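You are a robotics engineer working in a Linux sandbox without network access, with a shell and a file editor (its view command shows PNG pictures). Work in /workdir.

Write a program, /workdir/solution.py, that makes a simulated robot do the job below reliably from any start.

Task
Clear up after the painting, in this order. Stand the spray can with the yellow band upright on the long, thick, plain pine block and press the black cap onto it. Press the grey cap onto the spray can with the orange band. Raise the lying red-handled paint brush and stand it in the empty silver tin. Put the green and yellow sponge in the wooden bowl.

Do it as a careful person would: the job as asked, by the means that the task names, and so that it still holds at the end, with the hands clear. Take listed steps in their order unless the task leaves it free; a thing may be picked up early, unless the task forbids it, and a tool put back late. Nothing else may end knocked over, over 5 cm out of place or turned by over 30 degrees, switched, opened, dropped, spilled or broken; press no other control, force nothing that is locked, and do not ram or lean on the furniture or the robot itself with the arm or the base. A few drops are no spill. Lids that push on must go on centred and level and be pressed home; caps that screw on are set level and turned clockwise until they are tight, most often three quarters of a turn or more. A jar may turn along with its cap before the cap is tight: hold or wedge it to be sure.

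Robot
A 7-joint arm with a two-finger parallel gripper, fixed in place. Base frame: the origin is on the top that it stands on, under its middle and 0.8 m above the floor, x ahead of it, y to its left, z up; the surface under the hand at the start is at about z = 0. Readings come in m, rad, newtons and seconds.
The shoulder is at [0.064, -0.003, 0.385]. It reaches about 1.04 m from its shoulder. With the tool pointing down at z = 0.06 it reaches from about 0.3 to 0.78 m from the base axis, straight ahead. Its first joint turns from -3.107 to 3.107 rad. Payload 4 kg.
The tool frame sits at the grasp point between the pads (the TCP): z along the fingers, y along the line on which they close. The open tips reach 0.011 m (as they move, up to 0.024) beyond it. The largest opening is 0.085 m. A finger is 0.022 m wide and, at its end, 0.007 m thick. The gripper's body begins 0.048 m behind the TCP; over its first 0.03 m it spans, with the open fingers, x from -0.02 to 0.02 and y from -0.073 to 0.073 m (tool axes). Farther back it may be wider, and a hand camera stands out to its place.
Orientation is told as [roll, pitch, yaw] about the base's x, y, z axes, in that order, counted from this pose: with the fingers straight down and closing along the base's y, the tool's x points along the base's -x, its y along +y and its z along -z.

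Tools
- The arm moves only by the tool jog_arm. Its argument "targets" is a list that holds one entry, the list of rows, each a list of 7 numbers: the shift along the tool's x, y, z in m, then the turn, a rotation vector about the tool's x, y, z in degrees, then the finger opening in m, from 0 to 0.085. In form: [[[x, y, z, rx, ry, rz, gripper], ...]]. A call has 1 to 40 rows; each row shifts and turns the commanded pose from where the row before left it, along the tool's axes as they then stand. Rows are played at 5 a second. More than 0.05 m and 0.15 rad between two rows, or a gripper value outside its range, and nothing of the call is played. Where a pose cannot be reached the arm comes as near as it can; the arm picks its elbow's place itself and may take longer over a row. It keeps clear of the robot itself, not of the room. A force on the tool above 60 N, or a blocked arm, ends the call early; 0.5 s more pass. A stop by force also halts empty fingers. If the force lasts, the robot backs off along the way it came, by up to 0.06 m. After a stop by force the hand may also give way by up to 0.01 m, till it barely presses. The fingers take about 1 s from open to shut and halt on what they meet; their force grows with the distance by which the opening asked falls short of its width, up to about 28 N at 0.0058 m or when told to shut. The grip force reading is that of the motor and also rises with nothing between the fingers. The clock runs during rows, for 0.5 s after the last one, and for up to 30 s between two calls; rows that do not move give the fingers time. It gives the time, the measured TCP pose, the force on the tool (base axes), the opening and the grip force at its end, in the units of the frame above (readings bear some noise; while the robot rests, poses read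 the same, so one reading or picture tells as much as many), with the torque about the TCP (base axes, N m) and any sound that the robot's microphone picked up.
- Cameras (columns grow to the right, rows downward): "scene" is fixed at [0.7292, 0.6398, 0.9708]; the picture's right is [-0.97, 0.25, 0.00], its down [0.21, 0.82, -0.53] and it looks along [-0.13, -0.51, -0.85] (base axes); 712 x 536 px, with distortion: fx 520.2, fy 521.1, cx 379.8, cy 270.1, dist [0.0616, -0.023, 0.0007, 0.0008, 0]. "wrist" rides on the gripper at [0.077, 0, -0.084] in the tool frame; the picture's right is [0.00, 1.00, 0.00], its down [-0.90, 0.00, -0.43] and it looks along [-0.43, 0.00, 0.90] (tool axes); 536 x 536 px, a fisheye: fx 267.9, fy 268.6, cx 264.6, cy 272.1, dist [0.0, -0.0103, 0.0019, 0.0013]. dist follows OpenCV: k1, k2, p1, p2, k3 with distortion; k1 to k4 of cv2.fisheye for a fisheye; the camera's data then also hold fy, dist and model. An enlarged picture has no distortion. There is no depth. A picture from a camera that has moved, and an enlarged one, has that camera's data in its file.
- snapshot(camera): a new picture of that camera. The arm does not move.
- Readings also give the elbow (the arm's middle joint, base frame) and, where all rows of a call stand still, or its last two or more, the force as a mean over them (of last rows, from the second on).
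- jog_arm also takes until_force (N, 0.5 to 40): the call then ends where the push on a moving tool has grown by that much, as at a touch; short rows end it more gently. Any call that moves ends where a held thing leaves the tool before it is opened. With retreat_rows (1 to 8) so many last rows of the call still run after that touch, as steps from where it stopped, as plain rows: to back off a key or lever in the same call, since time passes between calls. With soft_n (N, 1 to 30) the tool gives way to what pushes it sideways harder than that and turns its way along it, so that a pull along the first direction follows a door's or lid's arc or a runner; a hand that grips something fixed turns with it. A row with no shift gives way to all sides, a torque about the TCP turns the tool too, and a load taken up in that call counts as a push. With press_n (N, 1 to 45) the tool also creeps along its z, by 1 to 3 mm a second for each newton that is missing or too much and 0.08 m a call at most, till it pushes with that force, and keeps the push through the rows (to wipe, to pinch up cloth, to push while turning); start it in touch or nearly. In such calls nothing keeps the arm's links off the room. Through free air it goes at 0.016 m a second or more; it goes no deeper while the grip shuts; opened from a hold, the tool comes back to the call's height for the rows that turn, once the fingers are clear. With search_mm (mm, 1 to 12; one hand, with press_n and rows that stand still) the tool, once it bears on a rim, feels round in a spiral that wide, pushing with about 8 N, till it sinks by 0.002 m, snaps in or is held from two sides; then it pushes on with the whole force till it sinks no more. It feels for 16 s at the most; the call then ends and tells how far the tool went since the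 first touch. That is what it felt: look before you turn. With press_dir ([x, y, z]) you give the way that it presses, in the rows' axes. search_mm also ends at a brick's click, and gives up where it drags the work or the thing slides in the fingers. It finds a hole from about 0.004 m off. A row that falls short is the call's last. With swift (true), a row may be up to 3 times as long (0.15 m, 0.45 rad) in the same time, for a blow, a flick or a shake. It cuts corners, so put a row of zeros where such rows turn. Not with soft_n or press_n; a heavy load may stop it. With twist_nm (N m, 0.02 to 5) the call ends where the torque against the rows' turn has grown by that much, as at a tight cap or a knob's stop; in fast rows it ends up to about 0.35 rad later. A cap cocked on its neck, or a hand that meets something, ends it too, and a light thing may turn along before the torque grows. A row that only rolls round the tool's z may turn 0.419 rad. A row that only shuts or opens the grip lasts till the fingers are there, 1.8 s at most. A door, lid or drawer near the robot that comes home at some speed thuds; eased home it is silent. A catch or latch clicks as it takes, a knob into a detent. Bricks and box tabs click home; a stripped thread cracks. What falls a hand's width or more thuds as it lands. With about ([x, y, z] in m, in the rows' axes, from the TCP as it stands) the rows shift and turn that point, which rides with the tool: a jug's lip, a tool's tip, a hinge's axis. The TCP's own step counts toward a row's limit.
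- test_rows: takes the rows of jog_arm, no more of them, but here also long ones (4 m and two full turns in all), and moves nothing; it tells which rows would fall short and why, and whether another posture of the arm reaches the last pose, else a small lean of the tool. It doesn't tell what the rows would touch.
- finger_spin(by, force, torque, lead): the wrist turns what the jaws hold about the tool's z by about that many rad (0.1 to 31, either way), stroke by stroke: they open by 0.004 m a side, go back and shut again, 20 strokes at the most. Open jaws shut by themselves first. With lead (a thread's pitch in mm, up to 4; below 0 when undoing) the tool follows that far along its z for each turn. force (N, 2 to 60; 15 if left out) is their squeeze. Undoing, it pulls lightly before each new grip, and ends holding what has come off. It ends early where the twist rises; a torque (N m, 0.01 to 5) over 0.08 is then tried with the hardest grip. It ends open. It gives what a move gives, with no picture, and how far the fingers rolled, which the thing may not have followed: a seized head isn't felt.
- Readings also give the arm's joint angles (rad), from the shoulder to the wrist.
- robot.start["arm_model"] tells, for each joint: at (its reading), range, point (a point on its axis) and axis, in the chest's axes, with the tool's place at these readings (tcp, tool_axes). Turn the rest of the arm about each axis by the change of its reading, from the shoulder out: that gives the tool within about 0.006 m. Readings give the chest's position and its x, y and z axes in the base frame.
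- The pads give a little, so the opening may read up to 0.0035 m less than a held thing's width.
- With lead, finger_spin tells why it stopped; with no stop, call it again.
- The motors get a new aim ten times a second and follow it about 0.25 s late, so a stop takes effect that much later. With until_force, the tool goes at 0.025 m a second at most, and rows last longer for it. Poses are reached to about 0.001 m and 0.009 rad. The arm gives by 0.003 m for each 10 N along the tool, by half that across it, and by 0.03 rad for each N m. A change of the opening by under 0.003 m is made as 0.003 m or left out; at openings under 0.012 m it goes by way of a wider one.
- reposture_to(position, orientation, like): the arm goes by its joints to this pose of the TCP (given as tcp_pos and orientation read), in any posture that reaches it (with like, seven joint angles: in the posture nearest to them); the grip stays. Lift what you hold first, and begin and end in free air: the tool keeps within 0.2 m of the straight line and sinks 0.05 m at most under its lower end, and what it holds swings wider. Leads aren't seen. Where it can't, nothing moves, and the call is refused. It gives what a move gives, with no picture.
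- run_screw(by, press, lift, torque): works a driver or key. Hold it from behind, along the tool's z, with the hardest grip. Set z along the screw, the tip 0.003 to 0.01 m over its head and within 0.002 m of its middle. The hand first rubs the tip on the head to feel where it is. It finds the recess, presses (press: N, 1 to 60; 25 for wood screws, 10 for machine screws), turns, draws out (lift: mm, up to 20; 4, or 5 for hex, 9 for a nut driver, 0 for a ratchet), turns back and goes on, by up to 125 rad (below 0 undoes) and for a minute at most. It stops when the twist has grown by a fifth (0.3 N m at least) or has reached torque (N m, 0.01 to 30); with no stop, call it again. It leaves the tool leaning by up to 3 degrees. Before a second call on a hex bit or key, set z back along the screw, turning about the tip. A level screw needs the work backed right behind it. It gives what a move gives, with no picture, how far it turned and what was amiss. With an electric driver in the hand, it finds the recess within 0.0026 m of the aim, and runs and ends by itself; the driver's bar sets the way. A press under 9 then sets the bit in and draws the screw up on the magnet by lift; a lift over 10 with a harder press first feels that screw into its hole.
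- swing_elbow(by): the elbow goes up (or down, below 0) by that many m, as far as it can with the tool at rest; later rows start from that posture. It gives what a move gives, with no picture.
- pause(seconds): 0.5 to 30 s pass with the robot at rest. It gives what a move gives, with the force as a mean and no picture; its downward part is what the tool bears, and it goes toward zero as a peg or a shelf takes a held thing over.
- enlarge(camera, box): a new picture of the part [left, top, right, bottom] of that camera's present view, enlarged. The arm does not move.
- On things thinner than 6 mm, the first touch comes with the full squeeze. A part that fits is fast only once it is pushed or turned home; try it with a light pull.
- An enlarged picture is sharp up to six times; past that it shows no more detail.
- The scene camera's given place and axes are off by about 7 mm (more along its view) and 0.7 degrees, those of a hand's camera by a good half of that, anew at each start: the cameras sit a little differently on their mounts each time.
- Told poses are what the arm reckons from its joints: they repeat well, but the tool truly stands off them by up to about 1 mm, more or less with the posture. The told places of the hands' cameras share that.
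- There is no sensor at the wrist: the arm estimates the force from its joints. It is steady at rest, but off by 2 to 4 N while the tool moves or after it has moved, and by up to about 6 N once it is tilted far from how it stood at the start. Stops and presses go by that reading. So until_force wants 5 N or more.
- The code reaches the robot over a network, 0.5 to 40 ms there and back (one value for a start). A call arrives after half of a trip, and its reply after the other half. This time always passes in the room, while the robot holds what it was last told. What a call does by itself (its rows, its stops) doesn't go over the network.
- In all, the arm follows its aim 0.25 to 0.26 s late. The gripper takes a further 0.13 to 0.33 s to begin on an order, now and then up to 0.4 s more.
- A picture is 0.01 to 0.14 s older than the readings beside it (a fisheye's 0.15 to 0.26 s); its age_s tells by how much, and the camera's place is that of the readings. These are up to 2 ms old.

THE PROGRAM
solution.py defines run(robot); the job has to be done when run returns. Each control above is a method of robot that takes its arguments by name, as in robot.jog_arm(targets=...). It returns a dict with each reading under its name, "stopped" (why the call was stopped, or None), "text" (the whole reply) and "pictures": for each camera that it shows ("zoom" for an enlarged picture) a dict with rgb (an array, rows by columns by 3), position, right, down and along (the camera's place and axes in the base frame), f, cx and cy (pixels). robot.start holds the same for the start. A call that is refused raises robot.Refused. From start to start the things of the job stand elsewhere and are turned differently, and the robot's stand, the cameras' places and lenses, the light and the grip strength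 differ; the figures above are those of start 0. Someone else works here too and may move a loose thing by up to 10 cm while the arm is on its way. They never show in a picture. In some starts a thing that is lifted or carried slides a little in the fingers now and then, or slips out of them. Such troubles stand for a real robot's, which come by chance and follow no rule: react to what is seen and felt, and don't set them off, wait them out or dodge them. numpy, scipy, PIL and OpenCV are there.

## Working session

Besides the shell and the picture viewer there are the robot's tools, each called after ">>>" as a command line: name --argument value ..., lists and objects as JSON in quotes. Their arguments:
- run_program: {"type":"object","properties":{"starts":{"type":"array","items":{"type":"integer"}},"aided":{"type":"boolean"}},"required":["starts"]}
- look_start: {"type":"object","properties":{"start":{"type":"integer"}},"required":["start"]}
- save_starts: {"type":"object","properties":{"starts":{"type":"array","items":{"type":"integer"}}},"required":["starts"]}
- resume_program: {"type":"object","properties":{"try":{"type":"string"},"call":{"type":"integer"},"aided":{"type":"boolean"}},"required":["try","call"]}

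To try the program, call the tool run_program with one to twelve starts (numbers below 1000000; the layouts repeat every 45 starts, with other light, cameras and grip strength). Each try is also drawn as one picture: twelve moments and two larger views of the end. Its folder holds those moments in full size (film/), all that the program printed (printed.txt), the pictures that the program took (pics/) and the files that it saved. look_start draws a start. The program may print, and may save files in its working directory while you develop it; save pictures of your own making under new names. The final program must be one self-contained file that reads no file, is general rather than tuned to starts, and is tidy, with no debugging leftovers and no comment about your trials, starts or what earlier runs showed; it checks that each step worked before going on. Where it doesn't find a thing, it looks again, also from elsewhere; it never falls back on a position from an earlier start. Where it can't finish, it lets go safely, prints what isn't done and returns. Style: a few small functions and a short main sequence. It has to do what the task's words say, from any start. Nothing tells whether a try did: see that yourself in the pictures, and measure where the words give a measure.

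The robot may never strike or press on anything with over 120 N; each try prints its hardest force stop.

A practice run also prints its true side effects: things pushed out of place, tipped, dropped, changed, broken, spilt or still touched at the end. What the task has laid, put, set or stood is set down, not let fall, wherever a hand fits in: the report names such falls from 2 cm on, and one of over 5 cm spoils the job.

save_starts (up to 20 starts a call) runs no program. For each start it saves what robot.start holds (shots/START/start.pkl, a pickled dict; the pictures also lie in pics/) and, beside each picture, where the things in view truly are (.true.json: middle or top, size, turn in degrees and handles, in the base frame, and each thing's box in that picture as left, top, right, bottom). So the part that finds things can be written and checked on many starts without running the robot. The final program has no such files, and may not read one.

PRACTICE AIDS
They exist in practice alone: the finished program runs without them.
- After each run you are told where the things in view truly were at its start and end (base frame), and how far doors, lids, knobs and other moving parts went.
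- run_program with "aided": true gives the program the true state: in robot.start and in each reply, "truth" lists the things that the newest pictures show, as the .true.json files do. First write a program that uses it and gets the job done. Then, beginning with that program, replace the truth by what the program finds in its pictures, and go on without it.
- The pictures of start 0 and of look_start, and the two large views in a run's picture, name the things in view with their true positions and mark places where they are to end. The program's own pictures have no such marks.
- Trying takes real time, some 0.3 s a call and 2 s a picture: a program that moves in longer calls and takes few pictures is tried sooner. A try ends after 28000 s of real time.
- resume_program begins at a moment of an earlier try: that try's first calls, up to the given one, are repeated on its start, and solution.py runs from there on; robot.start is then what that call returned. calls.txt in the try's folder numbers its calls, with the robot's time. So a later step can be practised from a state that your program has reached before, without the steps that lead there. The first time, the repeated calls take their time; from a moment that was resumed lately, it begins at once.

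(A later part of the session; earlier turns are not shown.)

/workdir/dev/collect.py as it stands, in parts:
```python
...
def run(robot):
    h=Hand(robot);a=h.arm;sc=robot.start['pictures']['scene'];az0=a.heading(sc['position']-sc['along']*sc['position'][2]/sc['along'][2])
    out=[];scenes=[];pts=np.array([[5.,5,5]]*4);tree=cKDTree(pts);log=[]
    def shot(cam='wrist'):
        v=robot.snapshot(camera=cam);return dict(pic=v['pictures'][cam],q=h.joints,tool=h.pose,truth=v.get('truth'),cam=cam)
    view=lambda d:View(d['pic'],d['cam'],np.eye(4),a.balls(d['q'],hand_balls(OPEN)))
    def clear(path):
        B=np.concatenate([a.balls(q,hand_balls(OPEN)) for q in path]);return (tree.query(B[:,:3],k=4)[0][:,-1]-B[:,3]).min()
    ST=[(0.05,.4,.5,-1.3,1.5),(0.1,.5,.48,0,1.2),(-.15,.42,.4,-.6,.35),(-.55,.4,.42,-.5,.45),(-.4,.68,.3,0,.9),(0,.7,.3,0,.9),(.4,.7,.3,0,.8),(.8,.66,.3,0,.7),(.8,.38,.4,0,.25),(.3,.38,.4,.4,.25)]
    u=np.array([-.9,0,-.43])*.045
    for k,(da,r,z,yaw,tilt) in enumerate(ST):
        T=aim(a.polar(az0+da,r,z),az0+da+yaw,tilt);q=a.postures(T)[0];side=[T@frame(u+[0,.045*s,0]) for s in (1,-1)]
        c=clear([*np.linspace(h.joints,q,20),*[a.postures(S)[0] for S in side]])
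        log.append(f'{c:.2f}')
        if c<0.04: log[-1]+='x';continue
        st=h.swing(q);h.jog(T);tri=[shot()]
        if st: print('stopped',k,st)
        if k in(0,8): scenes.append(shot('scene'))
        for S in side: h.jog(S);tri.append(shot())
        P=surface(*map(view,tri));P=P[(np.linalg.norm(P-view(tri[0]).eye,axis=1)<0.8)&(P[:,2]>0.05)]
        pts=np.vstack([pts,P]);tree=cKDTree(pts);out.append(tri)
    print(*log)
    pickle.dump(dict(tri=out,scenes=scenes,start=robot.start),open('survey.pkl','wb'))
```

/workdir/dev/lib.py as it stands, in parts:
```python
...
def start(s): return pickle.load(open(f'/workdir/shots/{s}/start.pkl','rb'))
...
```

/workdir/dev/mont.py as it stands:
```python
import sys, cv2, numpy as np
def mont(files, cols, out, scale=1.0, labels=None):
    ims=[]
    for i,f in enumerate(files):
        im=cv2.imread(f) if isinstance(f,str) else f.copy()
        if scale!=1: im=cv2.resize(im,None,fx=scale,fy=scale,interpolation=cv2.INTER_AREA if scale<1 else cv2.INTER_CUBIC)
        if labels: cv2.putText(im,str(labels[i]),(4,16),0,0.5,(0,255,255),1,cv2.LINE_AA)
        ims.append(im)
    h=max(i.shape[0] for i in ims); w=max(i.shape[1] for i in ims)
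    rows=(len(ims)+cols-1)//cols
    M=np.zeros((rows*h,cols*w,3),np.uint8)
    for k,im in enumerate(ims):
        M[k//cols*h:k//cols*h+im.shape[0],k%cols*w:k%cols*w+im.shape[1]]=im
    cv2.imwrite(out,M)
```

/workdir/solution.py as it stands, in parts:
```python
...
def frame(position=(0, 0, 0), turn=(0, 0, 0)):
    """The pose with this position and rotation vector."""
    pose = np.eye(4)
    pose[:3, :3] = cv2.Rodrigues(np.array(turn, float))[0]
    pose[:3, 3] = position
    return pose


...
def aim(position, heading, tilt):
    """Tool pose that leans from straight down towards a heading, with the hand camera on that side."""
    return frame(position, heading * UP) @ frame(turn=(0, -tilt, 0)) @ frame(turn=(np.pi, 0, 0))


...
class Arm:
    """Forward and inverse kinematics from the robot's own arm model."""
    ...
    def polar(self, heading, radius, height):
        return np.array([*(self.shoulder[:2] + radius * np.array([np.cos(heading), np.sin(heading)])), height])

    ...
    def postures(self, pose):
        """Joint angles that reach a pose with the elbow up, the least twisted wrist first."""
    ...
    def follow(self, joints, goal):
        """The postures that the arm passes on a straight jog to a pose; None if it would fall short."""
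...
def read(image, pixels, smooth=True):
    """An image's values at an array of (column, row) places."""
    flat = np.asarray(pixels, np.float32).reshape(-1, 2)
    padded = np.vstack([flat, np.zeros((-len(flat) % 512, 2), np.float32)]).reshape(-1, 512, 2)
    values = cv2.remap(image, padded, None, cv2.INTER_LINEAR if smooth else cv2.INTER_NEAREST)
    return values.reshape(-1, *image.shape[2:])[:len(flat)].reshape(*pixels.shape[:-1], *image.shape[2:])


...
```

>>> run_program --starts '[0,2,10,13,22,41,44,18]' --aided true

```text
start 0: the program crashed; ended at 16 s after 12 calls; force stops 0; side effects: none; picture: runs/014_start0/film.png
truly, at the start (base frame, m): black spray paint can middle [0.699, 0.458, 0.089], turned 22.0 degrees; pine offcut middle [0.429, 0.397, 0.019], turned -43.0 degrees; gray primer spray can middle [0.465, 0.127, 0.089], turned 159.0 degrees; paint brush middle [0.64, 0.258, 0.008], turned -56.0 degrees; brush tin middle [1.057, 0.009, 0.055], turned 133.0 degrees; sponge middle [0.805, 0.29, 0.016]; wooden candy bowl middle [0.428, -0.138, 0.031], turned -44.0 degrees; lid middle [0.332, 0.092, 0.026], turned -135.0 degrees
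truly, at the end (base frame, m): black spray paint can middle [0.699, 0.458, 0.089], turned 22.0 degrees; pine offcut middle [0.429, 0.397, 0.019], turned -43.0 degrees; gray primer spray can middle [0.465, 0.127, 0.089], turned 159.0 degrees; paint brush middle [0.64, 0.258, 0.008], turned -56.0 degrees; brush tin middle [1.057, 0.009, 0.055], turned 133.0 degrees; sponge middle [0.805, 0.29, 0.016]; wooden candy bowl middle [0.428, -0.138, 0.031], turned -44.0 degrees; shop light switch middle [0.468, -0.211, 0.58], turned to 25.0 degrees (shut -25.0, open 25.0); paint cupboard door middle [0.735, -0.002, 0.793], turned to 0.0 degrees (shut 0.0, open 110.0); front clamp handle middle [0.205, -0.131, 0.24], turned to -0.0 degrees (shut -288.0, open 3600.0); rear clamp handle middle [0.493, -0.265, 0.24], turned to -0.0 degrees (shut -288.0, open 3600.0); handscrew jaw middle [0.27, -0.216, 0.236], slid to -0.0 (shut -0.004, open 0.05); lid middle [0.403, 0.007, 0.026], turned -135.0 degrees
truly, parts that move: paint cupboard door turns from 0 (shut) to 110 (open) degrees: 0 at the start, 0 to 0 on the way, 0 at the end; front clamp handle turns from -288 (shut) to 3600 (open) degrees: -0 at the start, -0 to -0 on the way, -0 at the end; rear clamp handle turns from -288 (shut) to 3600 (open) degrees: -0 at the start, -0 to -0 on the way, -0 at the end; handscrew jaw slides from -4 (shut) to 50 (open) mm: -0 at the start, -0 to -0 on the way, -0 at the end; shop light switch turns from -25 (shut) to 25 (open) degrees: 25 at the start, 25 to 25 on the way, 25 at the end
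Traceback (most recent call last):
  File "solution.py", line 346, in run
    c=clear([*np.linspace(h.joints,q,20),*[a.postures(S)[0] for S in side]])
                                           ~~~~~~~~~~~~~^^^
IndexError: list index out of range

start 2: the program crashed; ended at 16 s after 12 calls; force stops 0; side effects: none; picture: runs/014_start2/film.png
truly, at the start (base frame, m): black spray paint can middle [0.722, 0.6, 0.089], turned 40.0 degrees; pine offcut middle [0.297, 0.283, 0.019], turned 164.0 degrees; gray primer spray can middle [0.509, 0.009, 0.089], turned -79.0 degrees; paint brush middle [0.542, 0.34, 0.008], turned 119.0 degrees; brush tin middle [1.052, 0.078, 0.055], turned 96.0 degrees; sponge middle [0.767, 0.265, 0.016]; wooden candy bowl middle [0.426, -0.266, 0.031], turned -18.0 degrees
truly, at the end (base frame, m): black spray paint can middle [0.722, 0.6, 0.089], turned 40.0 degrees; pine offcut middle [0.297, 0.283, 0.019], turned 164.0 degrees; gray primer spray can middle [0.509, 0.009, 0.089], turned -79.0 degrees; paint brush middle [0.542, 0.34, 0.008], turned 119.0 degrees; brush tin middle [1.052, 0.078, 0.055], turned 96.0 degrees; sponge middle [0.767, 0.265, 0.016]; wooden candy bowl middle [0.426, -0.266, 0.031], turned -18.0 degrees; shop light switch middle [0.433, -0.247, 0.58], turned to 25.0 degrees (shut -25.0, open 25.0); paint cupboard door middle [0.7, -0.037, 0.793], turned to 0.0 degrees (shut 0.0, open 110.0)
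truly, parts that move: paint cupboard door turns from 0 (shut) to 110 (open) degrees: 0 at the start, 0 to 0 on the way, 0 at the end; shop light switch turns from -25 (shut) to 25 (open) degrees: 25 at the start, 25 to 25 on the way, 25 at the end; front clamp handle turns from -288 (shut) to 3600 (open) degrees: -0 at the start, -0 to -0 on the way, -0 at the end; handscrew jaw slides from -4 (shut) to 50 (open) mm: -0 at the start, -0 to -0 on the way, -0 at the end
Traceback (most recent call last):
  File "solution.py", line 346, in run
    c=clear([*np.linspace(h.joints,q,20),*[a.postures(S)[0] for S in side]])
                                           ~~~~~~~~~~~~~^^^
IndexError: list index out of range

start 10: the program crashed; ended at 16 s after 12 calls; force stops 0; side effects: none; picture: runs/014_start10/film.png
truly, at the start (base frame, m): black spray paint can middle [0.554, 0.642, 0.089], turned 106.0 degrees; pine offcut middle [0.375, 0.359, 0.019], turned 92.0 degrees; gray primer spray can middle [0.613, -0.001, 0.089], turned 120.0 degrees; paint brush middle [0.501, 0.457, 0.008], turned -51.0 degrees; brush tin middle [0.707, 0.221, 0.055], turned -127.0 degrees; sponge middle [0.653, 0.52, 0.016]; wooden candy bowl middle [0.444, -0.089, 0.031], turned 48.0 degrees; lid middle [0.403, 0.163, 0.026], turned -135.0 degrees
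truly, at the end (base frame, m): black spray paint can middle [0.554, 0.642, 0.089], turned 106.0 degrees; pine offcut middle [0.375, 0.359, 0.019], turned 92.0 degrees; gray primer spray can middle [0.613, -0.001, 0.089], turned 120.0 degrees; paint brush middle [0.501, 0.457, 0.008], turned -51.0 degrees; brush tin middle [0.707, 0.221, 0.055], turned -127.0 degrees; sponge middle [0.653, 0.52, 0.016]; wooden candy bowl middle [0.444, -0.089, 0.031], turned 48.0 degrees
truly, parts that move: front clamp handle turns from -288 (shut) to 3600 (open) degrees: -0 at the start, -0 to -0 on the way, -0 at the end
Traceback (most recent call last):
  File "solution.py", line 346, in run
    c=clear([*np.linspace(h.joints,q,20),*[a.postures(S)[0] for S in side]])
                                           ~~~~~~~~~~~~~^^^
IndexError: list index out of range

start 13: the program crashed; ended at 19 s after 13 calls; force stops 0; side effects: none; picture: runs/014_start13/film.png
truly, at the start (base frame, m): black spray paint can middle [0.498, 0.579, 0.089], turned -144.0 degrees; pine offcut middle [0.329, 0.376, 0.019], turned 32.0 degrees; gray primer spray can middle [0.464, 0.109, 0.089], turned -163.0 degrees; paint brush middle [0.629, 0.308, 0.008], turned -45.0 degrees; brush tin middle [1.01, 0.121, 0.055], turned 65.0 degrees; sponge middle [0.693, 0.39, 0.016]; wooden candy bowl middle [0.421, -0.274, 0.031], turned -62.0 degrees; rear clamp handle middle [0.458, -0.3, 0.24], turned to -0.0 degrees (shut -288.0, open 3600.0); front clamp handle middle [0.169, -0.166, 0.24], turned to -0.0 degrees (shut -288.0, open 3600.0); handscrew jaw middle [0.235, -0.252, 0.236], slid to -0.0 (shut -0.004, open 0.05); wooden handscrew clamp middle [0.297, -0.319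, 0.236], turned -135.0 degrees; lid middle [0.368, -0.028, 0.026], turned -135.0 degrees; wood shavings middle [0.216, -0.275, 0.264], turned -131.0 degrees; wood shavings middle [0.232, -0.291, 0.265], turned -129.0 degrees; lid middle [0.297, 0.057, 0.026], turned -135.0 degrees; wood shavings middle [0.306, -0.338, 0.264], turned -128.0 degrees
truly, at the end (base frame, m): black spray paint can middle [0.498, 0.579, 0.089], turned -144.0 degrees; pine offcut middle [0.329, 0.376, 0.019], turned 32.0 degrees; gray primer spray can middle [0.464, 0.109, 0.089], turned -163.0 degrees; paint brush middle [0.629, 0.308, 0.008], turned -45.0 degrees; brush tin middle [1.01, 0.121, 0.055], turned 65.0 degrees; sponge middle [0.693, 0.39, 0.016]; wooden candy bowl middle [0.421, -0.274, 0.031], turned -62.0 degrees; shop light switch middle [0.433, -0.247, 0.58], turned to 25.0 degrees (shut -25.0, open 25.0); paint cupboard door middle [0.7, -0.037, 0.793], turned to 0.0 degrees (shut 0.0, open 110.0)
truly, parts that move: rear clamp handle turns from -288 (shut) to 3600 (open) degrees: -0 at the start, -0 to -0 on the way, -0 at the end; front clamp handle turns from -288 (shut) to 3600 (open) degrees: -0 at the start, -0 to -0 on the way, -0 at the end; handscrew jaw slides from -4 (shut) to 50 (open) mm: -0 at the start, -0 to -0 on the way, -0 at the end; paint cupboard door turns from 0 (shut) to 110 (open) degrees: 0 at the start, 0 to 0 on the way, 0 at the end; shop light switch turns from -25 (shut) to 25 (open) degrees: 25 at the start, 25 to 25 on the way, 25 at the end
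Traceback (most recent call last):
  File "solution.py", line 346, in run
    c=clear([*np.linspace(h.joints,q,20),*[a.postures(S)[0] for S in side]])
                                           ~~~~~~~~~~~~~^^^
IndexError: list index out of range

start 22: the program crashed; ended at 17 s after 12 calls; force stops 0; side effects: none; picture: runs/014_start22/film.png
truly, at the start (base frame, m): black spray paint can middle [0.774, -0.054, 0.089], turned 20.0 degrees; pine offcut middle [0.467, 0.033, 0.019], turned -16.0 degrees; gray primer spray can middle [0.567, -0.308, 0.089], turned -30.0 degrees; paint brush middle [0.703, -0.272, 0.008], turned -113.0 degrees; brush tin middle [0.692, -0.466, 0.055], turned -13.0 degrees; sponge middle [0.84, -0.214, 0.016]; wooden candy bowl middle [0.152, -0.283, 0.031], turned -96.0 degrees; lid middle [0.3, -0.17, 0.026], turned 180.0 degrees; lid middle [0.29, -0.28, 0.026], turned 180.0 degrees
truly, at the end (base frame, m): black spray paint can middle [0.774, -0.054, 0.089], turned 20.0 degrees; pine offcut middle [0.467, 0.033, 0.019], turned -16.0 degrees; gray primer spray can middle [0.567, -0.308, 0.089], turned -30.0 degrees; paint brush middle [0.703, -0.272, 0.008], turned -113.0 degrees; brush tin middle [0.692, -0.466, 0.055], turned -13.0 degrees; sponge middle [0.84, -0.214, 0.016]; wooden candy bowl middle [0.152, -0.283, 0.031], turned -96.0 degrees; shop light switch middle [0.181, -0.481, 0.58], turned to 25.0 degrees (shut -25.0, open 25.0)
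truly, parts that move: front clamp handle turns from -288 (shut) to 3600 (open) degrees: -0 at the start, -0 to -0 on the way, -0 at the end; shop light switch turns from -25 (shut) to 25 (open) degrees: 25 at the start, 25 to 25 on the way, 25 at the end; paint cupboard door turns from 0 (shut) to 110 (open) degrees: 0 at the start, 0 to 0 on the way, 0 at the end; handscrew jaw slides from -4 (shut) to 50 (open) mm: -0 at the start, -0 to -0 on the way, -0 at the end
Traceback (most recent call last):
  File "solution.py", line 346, in run
    c=clear([*np.linspace(h.joints,q,20),*[a.postures(S)[0] for S in side]])
                                           ~~~~~~~~~~~~~^^^
IndexError: list index out of range

start 41: the program crashed; ended at 16 s after 12 calls; force stops 0; side effects: none; picture: runs/014_start41/film.png
truly, at the start (base frame, m): black spray paint can middle [0.708, 0.415, 0.089], turned 49.0 degrees; pine offcut middle [0.383, 0.199, 0.019], turned 25.0 degrees; gray primer spray can middle [0.569, -0.084, 0.089], turned 144.0 degrees; paint brush middle [0.659, 0.232, 0.008], turned 140.0 degrees; brush tin middle [0.973, 0.103, 0.055], turned 25.0 degrees; sponge middle [0.607, 0.487, 0.016]; wooden candy bowl middle [0.494, -0.243, 0.031], turned -127.0 degrees; lid middle [0.368, -0.028, 0.026], turned -135.0 degrees; lid middle [0.297, 0.057, 0.026], turned -135.0 degrees; marked pine slat middle [0.658, 0.05, 0.01], turned -135.0 degrees; medium forstner bit middle [0.714, -0.064, 0.058], turned -135.0 degrees; large forstner bit middle [0.742, -0.035, 0.058], turned -135.0 degrees; thick twist bit middle [0.686, -0.092, 0.058], turned -135.0 degrees; thin twist bit middle [0.658, -0.12, 0.058], turned -135.0 degrees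; bit stand middle [0.672, -0.106, 0.023], turned -135.0 degrees; rear clamp handle middle [0.458, -0.3, 0.24], turned to -0.0 degrees (shut -288.0, open 3600.0)
truly, at the end (base frame, m): black spray paint can middle [0.708, 0.415, 0.089], turned 49.0 degrees; pine offcut middle [0.383, 0.199, 0.019], turned 25.0 degrees; gray primer spray can middle [0.569, -0.084, 0.089], turned 144.0 degrees; paint brush middle [0.659, 0.232, 0.008], turned 140.0 degrees; brush tin middle [0.973, 0.103, 0.055], turned 25.0 degrees; sponge middle [0.607, 0.487, 0.016]; wooden candy bowl middle [0.494, -0.243, 0.031], turned -127.0 degrees; shop light switch middle [0.433, -0.247, 0.58], turned to 25.0 degrees (shut -25.0, open 25.0); paint cupboard door middle [0.7, -0.037, 0.793], turned to 0.0 degrees (shut 0.0, open 110.0); rear clamp handle middle [0.458, -0.3, 0.24], turned to -0.0 degrees (shut -288.0, open 3600.0); wood varnish tin middle [0.896, -0.093, 0.577], turned -135.0 degrees; front clamp handle middle [0.169, -0.166, 0.24], turned to -0.0 degrees (shut -288.0, open 3600.0); wooden handscrew clamp middle [0.297, -0.319, 0.236], turned -135.0 degrees
truly, parts that move: rear clamp handle turns from -288 (shut) to 3600 (open) degrees: -0 at the start, -0 to -0 on the way, -0 at the end; paint cupboard door turns from 0 (shut) to 110 (open) degrees: 0 at the start, 0 to 0 on the way, 0 at the end; front clamp handle turns from -288 (shut) to 3600 (open) degrees: -0 at the start, -0 to -0 on the way, -0 at the end; handscrew jaw slides from -4 (shut) to 50 (open) mm: -0 at the start, -0 to -0 on the way, -0 at the end; shop light switch turns from -25 (shut) to 25 (open) degrees: 25 at the start, 25 to 25 on the way, 25 at the end
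Traceback (most recent call last):
  File "solution.py", line 346, in run
    c=clear([*np.linspace(h.joints,q,20),*[a.postures(S)[0] for S in side]])
                                           ~~~~~~~~~~~~~^^^
IndexError: list index out of range

start 44: the program crashed; ended at 17 s after 12 calls; force stops 0; side effects: none; picture: runs/014_start44/film.png
truly, at the start (base frame, m): black spray paint can middle [0.652, 0.689, 0.089], turned -47.0 degrees; pine offcut middle [0.235, 0.25, 0.019], turned -45.0 degrees; gray primer spray can middle [0.361, 0.268, 0.089], turned 49.0 degrees; paint brush middle [0.628, 0.28, 0.008], turned -129.0 degrees; brush tin middle [0.818, 0.062, 0.055], turned 131.0 degrees; sponge middle [0.766, 0.236, 0.016]; wooden candy bowl middle [0.482, -0.247, 0.031], turned -46.0 degrees; rear clamp handle middle [0.458, -0.3, 0.24], turned to -0.0 degrees (shut -288.0, open 3600.0); thin twist bit middle [0.658, -0.12, 0.058], turned -135.0 degrees; medium forstner bit middle [0.714, -0.064, 0.058], turned -135.0 degrees; thick twist bit middle [0.686, -0.092, 0.058], turned -135.0 degrees; wooden handscrew clamp middle [0.297, -0.319, 0.236], turned -135.0 degrees; large forstner bit middle [0.742, -0.035, 0.058], turned -135.0 degrees; bit stand middle [0.672, -0.106, 0.023], turned -135.0 degrees; lid middle [0.368, -0.028, 0.026], turned -135.0 degrees; handscrew jaw middle [0.235, -0.252, 0.236], slid to -0.0 (shut -0.004, open 0.05)
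truly, at the end (base frame, m): black spray paint can middle [0.652, 0.689, 0.089], turned -47.0 degrees; pine offcut middle [0.235, 0.25, 0.019], turned -45.0 degrees; gray primer spray can middle [0.361, 0.268, 0.089], turned 49.0 degrees; paint brush middle [0.628, 0.28, 0.008], turned -129.0 degrees; brush tin middle [0.818, 0.062, 0.055], turned 131.0 degrees; sponge middle [0.766, 0.236, 0.016]; wooden candy bowl middle [0.482, -0.247, 0.031], turned -46.0 degrees
truly, parts that move: rear clamp handle turns from -288 (shut) to 3600 (open) degrees: -0 at the start, -0 to -0 on the way, -0 at the end; handscrew jaw slides from -4 (shut) to 50 (open) mm: -0 at the start, -0 to -0 on the way, -0 at the end
Traceback (most recent call last):
  File "solution.py", line 346, in run
    c=clear([*np.linspace(h.joints,q,20),*[a.postures(S)[0] for S in side]])
                                           ~~~~~~~~~~~~~^^^
IndexError: list index out of range

start 18: the program crashed; ended at 17 s after 12 calls; force stops 0; side effects: none; picture: runs/014_start18/film.png
truly, at the start (base frame, m): black spray paint can middle [0.712, 0.623, 0.089], turned -3.0 degrees; pine offcut middle [0.35, 0.199, 0.019], turned 98.0 degrees; gray primer spray can middle [0.501, 0.255, 0.089], turned -135.0 degrees; paint brush middle [0.65, 0.353, 0.008], turned -145.0 degrees; brush tin middle [0.689, 0.198, 0.055], turned -54.0 degrees; sponge middle [0.608, 0.487, 0.016]; wooden candy bowl middle [0.438, -0.237, 0.031], turned 56.0 degrees
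truly, at the end (base frame, m): black spray paint can middle [0.712, 0.623, 0.089], turned -3.0 degrees; pine offcut middle [0.35, 0.199, 0.019], turned 98.0 degrees; gray primer spray can middle [0.501, 0.255, 0.089], turned -135.0 degrees; paint brush middle [0.65, 0.353, 0.008], turned -145.0 degrees; brush tin middle [0.689, 0.198, 0.055], turned -54.0 degrees; sponge middle [0.608, 0.487, 0.016]; wooden candy bowl middle [0.438, -0.237, 0.031], turned 56.0 degrees
Traceback (most recent call last):
  File "solution.py", line 346, in run
    c=clear([*np.linspace(h.joints,q,20),*[a.postures(S)[0] for S in side]])
                                           ~~~~~~~~~~~~~^^^
IndexError: list index out of range
```

```bash
cd /workdir && sed -i 's/(0.1,.5,.48,0,1.2)/(0.1,.54,.49,0,1.2)/' dev/collect.py && cat parts/[0-4]*.py dev/collect.py > solution.py && python3 - <<'E'
import sys,re;sys.path.insert(0,'dev')
from lib import *
a=Arm(start(0));ST=eval(re.search(r'ST=(.*)',open('dev/collect.py').read()).group(1));u=np.array([-.9,0,-.43])*.045
for da,r,z,yaw,tilt in ST:
    T=aim(a.polar(da,r,z),da+yaw,tilt);q=a.postures(T)[0];side=[T@frame(u+[0,.045*s,0]) for s in (1,-1)]
    p=a.follow(q,side[0]);p2=a.follow(p[-1],side[1])
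    print(q,[len(a.postures(S)) for S in side],p2[-1])
E
```

```text
[ 0.803  0.536  0.     1.83  -1.977 -1.847  0.7  ] [2, 2] [ 0.802  0.688  0.005  1.69  -1.978 -1.838  0.692]
[ 0.1    0.028  0.     2.246 -0.    -0.332  0.   ] [2, 2] [ 0.213  0.034 -0.086  2.376 -0.4   -0.496  0.286]
[ 0.028  0.105  0.     1.831  0.296  0.972 -0.917] [2, 2] [ 0.13   0.118 -0.091  1.803  0.345  1.044 -1.117]
[-0.325 -0.015  0.     1.933  0.373  0.912 -0.909] [2, 2] [-0.251 -0.004 -0.139  1.922  0.432  0.991 -1.136]
[-0.4    0.595  0.     1.85  -0.    -0.202  0.   ] [2, 2] [-0.231  0.576  0.084  1.996 -0.153 -0.328  0.048]
[ 0.     0.627  0.     1.78  -0.    -0.165  0.   ] [2, 2] [ 0.168  0.605  0.091  1.929 -0.143 -0.289  0.038]
[ 0.4    0.622  0.     1.685  0.001  0.035 -0.001] [2, 2] [ 0.591  0.58   0.132  1.845 -0.096 -0.077 -0.012]
[ 0.8    0.557  0.     1.725  0.     0.16  -0.   ] [2, 2] [ 1.01   0.502  0.148  1.883 -0.05   0.063 -0.057]
[ 0.8    0.018  0.     1.896  0.     0.979 -0.   ] [1, 1] [ 0.841 -0.084 -0.114  1.962  0.034  1.016 -0.17 ]
[ 0.204  0.035  0.     1.877 -0.139  1.013  0.557] [2, 1] [ 0.207 -0.114 -0.057  1.989 -0.129  1.043  0.488]
```

>>> run_program --starts '[2]' --aided true

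```text
start 2: the program ran to its end; ended at 83 s after 76 calls; force stops 0; side effects: none; picture: runs/015_start2/film.png
truly, at the start (base frame, m): black spray paint can middle [0.722, 0.6, 0.089], turned 40.0 degrees; pine offcut middle [0.297, 0.283, 0.019], turned 164.0 degrees; gray primer spray can middle [0.509, 0.009, 0.089], turned -79.0 degrees; paint brush middle [0.542, 0.34, 0.008], turned 119.0 degrees; brush tin middle [1.052, 0.078, 0.055], turned 96.0 degrees; sponge middle [0.767, 0.265, 0.016]; wooden candy bowl middle [0.426, -0.266, 0.031], turned -18.0 degrees
truly, at the end (base frame, m): black spray paint can middle [0.722, 0.6, 0.089], turned 40.0 degrees; pine offcut middle [0.297, 0.283, 0.019], turned 164.0 degrees; gray primer spray can middle [0.509, 0.009, 0.089], turned -79.0 degrees; paint brush middle [0.542, 0.34, 0.008], turned 119.0 degrees; brush tin middle [1.052, 0.078, 0.055], turned 96.0 degrees; sponge middle [0.767, 0.265, 0.016]; wooden candy bowl middle [0.426, -0.266, 0.031], turned -18.0 degrees; lid middle [0.297, 0.057, 0.026], turned -135.0 degrees; front clamp handle middle [0.169, -0.166, 0.24], turned to -0.0 degrees (shut -288.0, open 3600.0); lid middle [0.368, -0.028, 0.026], turned -135.0 degrees
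truly, parts that move: paint cupboard door turns from 0 (shut) to 110 (open) degrees: 0 at the start, 0 to 0 on the way, 0 at the end; shop light switch turns from -25 (shut) to 25 (open) degrees: 25 at the start, 25 to 25 on the way, 25 at the end; front clamp handle turns from -288 (shut) to 3600 (open) degrees: -0 at the start, -0 to -0 on the way, -0 at the end; handscrew jaw slides from -4 (shut) to 50 (open) mm: -0 at the start, -0 to -0 on the way, -0 at the end; rear clamp handle turns from -288 (shut) to 3600 (open) degrees: -0 at the start, -0 to -0 on the way, -0 at the end
7.70 0.14 0.12 0.05 0.02x 0.08 0.18 0.23 0.30 0.24
```

>>> run_program --starts '[0,10,13,22,41,44,18]' --aided true

```text
start 0: the program ran to its end; ended at 78 s after 69 calls; force stops 0; side effects: none; picture: runs/016_start0/film.png
truly, at the start (base frame, m): black spray paint can middle [0.699, 0.458, 0.089], turned 22.0 degrees; pine offcut middle [0.429, 0.397, 0.019], turned -43.0 degrees; gray primer spray can middle [0.465, 0.127, 0.089], turned 159.0 degrees; paint brush middle [0.64, 0.258, 0.008], turned -56.0 degrees; brush tin middle [1.057, 0.009, 0.055], turned 133.0 degrees; sponge middle [0.805, 0.29, 0.016]; wooden candy bowl middle [0.428, -0.138, 0.031], turned -44.0 degrees; lid middle [0.332, 0.092, 0.026], turned -135.0 degrees
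truly, at the end (base frame, m): black spray paint can middle [0.699, 0.458, 0.089], turned 22.0 degrees; pine offcut middle [0.429, 0.397, 0.019], turned -43.0 degrees; gray primer spray can middle [0.465, 0.127, 0.089], turned 159.0 degrees; paint brush middle [0.64, 0.258, 0.008], turned -56.0 degrees; brush tin middle [1.057, 0.009, 0.055], turned 133.0 degrees; sponge middle [0.805, 0.29, 0.016]; wooden candy bowl middle [0.428, -0.138, 0.031], turned -44.0 degrees; front clamp handle middle [0.205, -0.131, 0.24], turned to -0.0 degrees (shut -288.0, open 3600.0); lid middle [0.332, 0.092, 0.026], turned -135.0 degrees; lid middle [0.403, 0.007, 0.026], turned -135.0 degrees; handscrew jaw middle [0.27, -0.216, 0.236], slid to -0.0 (shut -0.004, open 0.05); wood shavings middle [0.251, -0.24, 0.264], turned -131.0 degrees; wood shavings middle [0.268, -0.255, 0.265], turned -129.0 degrees
truly, parts that move: paint cupboard door turns from 0 (shut) to 110 (open) degrees: 0 at the start, 0 to 0 on the way, 0 at the end; front clamp handle turns from -288 (shut) to 3600 (open) degrees: -0 at the start, -0 to -0 on the way, -0 at the end; rear clamp handle turns from -288 (shut) to 3600 (open) degrees: -0 at the start, -0 to -0 on the way, -0 at the end; handscrew jaw slides from -4 (shut) to 50 (open) mm: -0 at the start, -0 to -0 on the way, -0 at the end; shop light switch turns from -25 (shut) to 25 (open) degrees: 25 at the start, 25 to 25 on the way, 25 at the end
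7.73 0.08 0.09 0.01x 0.01x 0.08 0.14 0.14 0.24 0.20

start 10: the program ran to its end; ended at 90 s after 84 calls; force stops 0; side effects: none; picture: runs/016_start10/film.png
truly, at the start (base frame, m): black spray paint can middle [0.554, 0.642, 0.089], turned 106.0 degrees; pine offcut middle [0.375, 0.359, 0.019], turned 92.0 degrees; gray primer spray can middle [0.613, -0.001, 0.089], turned 120.0 degrees; paint brush middle [0.501, 0.457, 0.008], turned -51.0 degrees; brush tin middle [0.707, 0.221, 0.055], turned -127.0 degrees; sponge middle [0.653, 0.52, 0.016]; wooden candy bowl middle [0.444, -0.089, 0.031], turned 48.0 degrees; lid middle [0.403, 0.163, 0.026], turned -135.0 degrees
truly, at the end (base frame, m): black spray paint can middle [0.554, 0.642, 0.089], turned 106.0 degrees; pine offcut middle [0.375, 0.359, 0.019], turned 92.0 degrees; gray primer spray can middle [0.613, -0.001, 0.089], turned 120.0 degrees; paint brush middle [0.501, 0.457, 0.008], turned -51.0 degrees; brush tin middle [0.707, 0.221, 0.055], turned -127.0 degrees; sponge middle [0.653, 0.52, 0.016]; wooden candy bowl middle [0.444, -0.089, 0.031], turned 48.0 degrees; front clamp handle middle [0.275, -0.06, 0.24], turned to -0.0 degrees (shut -288.0, open 3600.0)
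truly, parts that move: front clamp handle turns from -288 (shut) to 3600 (open) degrees: -0 at the start, -0 to -0 on the way, -0 at the end; handscrew jaw slides from -4 (shut) to 50 (open) mm: -0 at the start, -0 to -0 on the way, -0 at the end; rear clamp handle turns from -288 (shut) to 3600 (open) degrees: -0 at the start, -0 to -0 on the way, -0 at the end
refused [ 1.67  0.26  0.01  1.89  0.37  0.53 -0.42] it found no way there; nothing moved
refused [ 1.61  0.02  0.    1.9  -0.    0.98 -0.  ] it found no way there; nothing moved
7.80 0.29 0.24 0.15 0.15 0.15 0.16 0.26 0.29 0.23

start 13: the program ran to its end; ended at 80 s after 70 calls; force stops 0; side effects: none; picture: runs/016_start13/film.png
truly, at the start (base frame, m): black spray paint can middle [0.498, 0.579, 0.089], turned -144.0 degrees; pine offcut middle [0.329, 0.376, 0.019], turned 32.0 degrees; gray primer spray can middle [0.464, 0.109, 0.089], turned -163.0 degrees; paint brush middle [0.629, 0.308, 0.008], turned -45.0 degrees; brush tin middle [1.01, 0.121, 0.055], turned 65.0 degrees; sponge middle [0.693, 0.39, 0.016]; wooden candy bowl middle [0.421, -0.274, 0.031], turned -62.0 degrees; rear clamp handle middle [0.458, -0.3, 0.24], turned to -0.0 degrees (shut -288.0, open 3600.0); front clamp handle middle [0.169, -0.166, 0.24], turned to -0.0 degrees (shut -288.0, open 3600.0); handscrew jaw middle [0.235, -0.252, 0.236], slid to -0.0 (shut -0.004, open 0.05); wooden handscrew clamp middle [0.297, -0.319, 0.236], turned -135.0 degrees; lid middle [0.368, -0.028, 0.026], turned -135.0 degrees; wood shavings middle [0.216, -0.275, 0.264], turned -131.0 degrees; wood shavings middle [0.232, -0.291, 0.265], turned -129.0 degrees; lid middle [0.297, 0.057, 0.026], turned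 -135.0 degrees; wood shavings middle [0.306, -0.338, 0.264], turned -128.0 degrees
truly, at the end (base frame, m): black spray paint can middle [0.498, 0.579, 0.089], turned -144.0 degrees; pine offcut middle [0.329, 0.376, 0.019], turned 32.0 degrees; gray primer spray can middle [0.464, 0.109, 0.089], turned -163.0 degrees; paint brush middle [0.629, 0.308, 0.008], turned -45.0 degrees; brush tin middle [1.01, 0.121, 0.055], turned 65.0 degrees; sponge middle [0.693, 0.39, 0.016]; wooden candy bowl middle [0.421, -0.274, 0.031], turned -62.0 degrees; lid middle [0.297, 0.057, 0.026], turned -135.0 degrees; front clamp handle middle [0.169, -0.166, 0.24], turned to -0.0 degrees (shut -288.0, open 3600.0); lid middle [0.368, -0.028, 0.026], turned -135.0 degrees
truly, parts that move: rear clamp handle turns from -288 (shut) to 3600 (open) degrees: -0 at the start, -0 to -0 on the way, -0 at the end; front clamp handle turns from -288 (shut) to 3600 (open) degrees: -0 at the start, -0 to -0 on the way, -0 at the end; handscrew jaw slides from -4 (shut) to 50 (open) mm: -0 at the start, -0 to -0 on the way, -0 at the end; paint cupboard door turns from 0 (shut) to 110 (open) degrees: 0 at the start, 0 to 0 on the way, 0 at the end; shop light switch turns from -25 (shut) to 25 (open) degrees: 25 at the start, 25 to 25 on the way, 25 at the end
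7.73 0.09 0.10 0.02x 0.01x 0.08 0.14 0.12 0.14 0.21

start 22: the program ran to its end; ended at 84 s after 76 calls; force stops 0; side effects: none; picture: runs/016_start22/film.png
truly, at the start (base frame, m): black spray paint can middle [0.774, -0.054, 0.089], turned 20.0 degrees; pine offcut middle [0.467, 0.033, 0.019], turned -16.0 degrees; gray primer spray can middle [0.567, -0.308, 0.089], turned -30.0 degrees; paint brush middle [0.703, -0.272, 0.008], turned -113.0 degrees; brush tin middle [0.692, -0.466, 0.055], turned -13.0 degrees; sponge middle [0.84, -0.214, 0.016]; wooden candy bowl middle [0.152, -0.283, 0.031], turned -96.0 degrees; lid middle [0.3, -0.17, 0.026], turned 180.0 degrees; lid middle [0.29, -0.28, 0.026], turned 180.0 degrees
truly, at the end (base frame, m): black spray paint can middle [0.774, -0.054, 0.089], turned 20.0 degrees; pine offcut middle [0.467, 0.033, 0.019], turned -16.0 degrees; gray primer spray can middle [0.567, -0.308, 0.089], turned -30.0 degrees; paint brush middle [0.703, -0.272, 0.008], turned -113.0 degrees; brush tin middle [0.692, -0.466, 0.055], turned -13.0 degrees; sponge middle [0.84, -0.214, 0.016]; wooden candy bowl middle [0.152, -0.283, 0.031], turned -96.0 degrees; lid middle [0.3, -0.17, 0.026], turned 180.0 degrees; front clamp handle middle [0.052, -0.238, 0.24], turned to -0.0 degrees (shut -288.0, open 3600.0); lid middle [0.29, -0.28, 0.026], turned 180.0 degrees
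truly, parts that move: front clamp handle turns from -288 (shut) to 3600 (open) degrees: -0 at the start, -0 to -0 on the way, -0 at the end; shop light switch turns from -25 (shut) to 25 (open) degrees: 25 at the start, 25 to 25 on the way, 25 at the end; paint cupboard door turns from 0 (shut) to 110 (open) degrees: 0 at the start, 0 to 0 on the way, 0 at the end; handscrew jaw slides from -4 (shut) to 50 (open) mm: -0 at the start, -0 to -0 on the way, -0 at the end; rear clamp handle turns from -288 (shut) to 3600 (open) degrees: -0 at the start, -0 to -0 on the way, -0 at the end
7.96 0.17 0.16 0.08 0.03x 0.11 0.10 0.10 0.23 0.27

start 41: the program ran to its end; ended at 63 s after 55 calls; force stops 0; side effects: none; picture: runs/016_start41/film.png
truly, at the start (base frame, m): black spray paint can middle [0.708, 0.415, 0.089], turned 49.0 degrees; pine offcut middle [0.383, 0.199, 0.019], turned 25.0 degrees; gray primer spray can middle [0.569, -0.084, 0.089], turned 144.0 degrees; paint brush middle [0.659, 0.232, 0.008], turned 140.0 degrees; brush tin middle [0.973, 0.103, 0.055], turned 25.0 degrees; sponge middle [0.607, 0.487, 0.016]; wooden candy bowl middle [0.494, -0.243, 0.031], turned -127.0 degrees; lid middle [0.368, -0.028, 0.026], turned -135.0 degrees; lid middle [0.297, 0.057, 0.026], turned -135.0 degrees; marked pine slat middle [0.658, 0.05, 0.01], turned -135.0 degrees; medium forstner bit middle [0.714, -0.064, 0.058], turned -135.0 degrees; large forstner bit middle [0.742, -0.035, 0.058], turned -135.0 degrees; thick twist bit middle [0.686, -0.092, 0.058], turned -135.0 degrees; thin twist bit middle [0.658, -0.12, 0.058], turned -135.0 degrees; bit stand middle [0.672, -0.106, 0.023], turned -135.0 degrees; rear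 clamp handle middle [0.458, -0.3, 0.24], turned to -0.0 degrees (shut -288.0, open 3600.0)
truly, at the end (base frame, m): black spray paint can middle [0.708, 0.415, 0.089], turned 49.0 degrees; pine offcut middle [0.383, 0.199, 0.019], turned 25.0 degrees; gray primer spray can middle [0.569, -0.084, 0.089], turned 144.0 degrees; paint brush middle [0.659, 0.232, 0.008], turned 140.0 degrees; brush tin middle [0.973, 0.103, 0.055], turned 25.0 degrees; sponge middle [0.607, 0.487, 0.016]; wooden candy bowl middle [0.494, -0.243, 0.031], turned -127.0 degrees; front clamp handle middle [0.169, -0.166, 0.24], turned to -0.0 degrees (shut -288.0, open 3600.0); lid middle [0.297, 0.057, 0.026], turned -135.0 degrees; lid middle [0.368, -0.028, 0.026], turned -135.0 degrees; handscrew jaw middle [0.235, -0.252, 0.236], slid to -0.0 (shut -0.004, open 0.05); wood shavings middle [0.216, -0.275, 0.264], turned -131.0 degrees; wood shavings middle [0.232, -0.291, 0.265], turned -129.0 degrees
truly, parts that move: rear clamp handle turns from -288 (shut) to 3600 (open) degrees: -0 at the start, -0 to -0 on the way, -0 at the end; paint cupboard door turns from 0 (shut) to 110 (open) degrees: 0 at the start, 0 to 0 on the way, 0 at the end; front clamp handle turns from -288 (shut) to 3600 (open) degrees: -0 at the start, -0 to -0 on the way, -0 at the end; handscrew jaw slides from -4 (shut) to 50 (open) mm: -0 at the start, -0 to -0 on the way, -0 at the end; shop light switch turns from -25 (shut) to 25 (open) degrees: 25 at the start, 25 to 25 on the way, 25 at the end
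7.75 0.02x 0.06 0.01x -0.01x 0.03x 0.10 0.14 0.21 0.17

start 44: the program ran to its end; ended at 93 s after 84 calls; force stops 0; side effects: none; picture: runs/016_start44/film.png
truly, at the start (base frame, m): black spray paint can middle [0.652, 0.689, 0.089], turned -47.0 degrees; pine offcut middle [0.235, 0.25, 0.019], turned -45.0 degrees; gray primer spray can middle [0.361, 0.268, 0.089], turned 49.0 degrees; paint brush middle [0.628, 0.28, 0.008], turned -129.0 degrees; brush tin middle [0.818, 0.062, 0.055], turned 131.0 degrees; sponge middle [0.766, 0.236, 0.016]; wooden candy bowl middle [0.482, -0.247, 0.031], turned -46.0 degrees; rear clamp handle middle [0.458, -0.3, 0.24], turned to -0.0 degrees (shut -288.0, open 3600.0); thin twist bit middle [0.658, -0.12, 0.058], turned -135.0 degrees; medium forstner bit middle [0.714, -0.064, 0.058], turned -135.0 degrees; thick twist bit middle [0.686, -0.092, 0.058], turned -135.0 degrees; wooden handscrew clamp middle [0.297, -0.319, 0.236], turned -135.0 degrees; large forstner bit middle [0.742, -0.035, 0.058], turned -135.0 degrees; bit stand middle [0.672, -0.106, 0.023], turned -135.0 degrees; lid middle [0.368, -0.028, 0.026], turned -135.0 degrees; handscrew jaw middle [0.235, -0.252, 0.236], slid to -0.0 (shut -0.004, open 0.05)
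truly, at the end (base frame, m): black spray paint can middle [0.652, 0.689, 0.089], turned -47.0 degrees; pine offcut middle [0.235, 0.25, 0.019], turned -45.0 degrees; gray primer spray can middle [0.361, 0.268, 0.089], turned 49.0 degrees; paint brush middle [0.628, 0.28, 0.008], turned -129.0 degrees; brush tin middle [0.818, 0.062, 0.055], turned 131.0 degrees; sponge middle [0.766, 0.236, 0.016]; wooden candy bowl middle [0.482, -0.247, 0.031], turned -46.0 degrees; lid middle [0.297, 0.057, 0.026], turned -135.0 degrees
truly, parts that move: rear clamp handle turns from -288 (shut) to 3600 (open) degrees: -0 at the start, -0 to -0 on the way, -0 at the end; handscrew jaw slides from -4 (shut) to 50 (open) mm: -0 at the start, -0 to -0 on the way, -0 at the end; front clamp handle turns from -288 (shut) to 3600 (open) degrees: -0 at the start, -0 to -0 on the way, -0 at the end
refused [ 1.46  0.26  0.07  1.89 -0.02  0.52 -0.03] it found no way there; nothing moved
7.75 0.29 0.26 0.13 0.10 0.16 0.18 0.24 0.27 0.20

start 18: the program ran to its end; ended at 92 s after 84 calls; force stops 0; side effects: none; picture: runs/016_start18/film.png
truly, at the start (base frame, m): black spray paint can middle [0.712, 0.623, 0.089], turned -3.0 degrees; pine offcut middle [0.35, 0.199, 0.019], turned 98.0 degrees; gray primer spray can middle [0.501, 0.255, 0.089], turned -135.0 degrees; paint brush middle [0.65, 0.353, 0.008], turned -145.0 degrees; brush tin middle [0.689, 0.198, 0.055], turned -54.0 degrees; sponge middle [0.608, 0.487, 0.016]; wooden candy bowl middle [0.438, -0.237, 0.031], turned 56.0 degrees
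truly, at the end (base frame, m): black spray paint can middle [0.712, 0.623, 0.089], turned -3.0 degrees; pine offcut middle [0.35, 0.199, 0.019], turned 98.0 degrees; gray primer spray can middle [0.501, 0.255, 0.089], turned -135.0 degrees; paint brush middle [0.65, 0.353, 0.008], turned -145.0 degrees; brush tin middle [0.689, 0.198, 0.055], turned -54.0 degrees; sponge middle [0.608, 0.487, 0.016]; wooden candy bowl middle [0.438, -0.237, 0.031], turned 56.0 degrees; lid middle [0.297, 0.057, 0.026], turned -135.0 degrees
truly, parts that move: front clamp handle turns from -288 (shut) to 3600 (open) degrees: -0 at the start, -0 to -0 on the way, -0 at the end; rear clamp handle turns from -288 (shut) to 3600 (open) degrees: -0 at the start, -0 to -0 on the way, -0 at the end; handscrew jaw slides from -4 (shut) to 50 (open) mm: -0 at the start, -0 to -0 on the way, -0 at the end
refused [ 1.52  0.26  0.07  1.89 -0.02  0.52 -0.04] it found no way there; nothing moved
7.74 0.30 0.28 0.15 0.13 0.14 0.16 0.29 0.29 0.25
```

```bash
cd /workdir && grep -n -i -B1 -A2 "refus\|no way" runs/016_start10/calls.txt | cut -c1-260 | head -20; ls runs/016_start10 runs/016_start10/film; python3 - <<'E'
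import sys;sys.path.insert(0,'dev')
from lib import *
D=pickle.load(open(f'runs/016_start10/survey.pkl','rb'))
for t in D['tri'][-3:]: print(t[0]['q'],t[0]['tool'][:3,3])
D2=pickle.load(open(f'runs/016_start13/survey.pkl','rb'))
mont([D['scenes'][1]['pic']['rgb'][:,:,::-1].copy(),D2['scenes'][1]['pic']['rgb'][:,:,::-1].copy(),sorted(glob.glob('runs/016_start10/film/*'))[-3],D['tri'][-2][0]['pic']['rgb'][:,:,::-1].copy()],2,'view/a.png',1)
E
```

```text
runs/016_start10:
calls.txt
film
film.png
pics
printed.txt
solution.py
survey.pkl

runs/016_start10/film:
00_0s.png
01_13s.png
02_13s.png
03_24s.png
04_31s.png
05_41s.png
06_48s.png
07_60s.png
08_66s.png
09_77s.png
10_80s.png
11_90s.png
[ 1.595  0.557 -0.01   1.719 -0.003  0.166  0.012] [0.036 0.661 0.301]
[ 1.108  0.042 -0.51   1.874  0.024  0.988 -0.021] [0.046 0.38  0.401]
[ 1.016  0.033  0.005  1.881 -0.136  1.009  0.557] [0.229 0.34  0.4  ]
```

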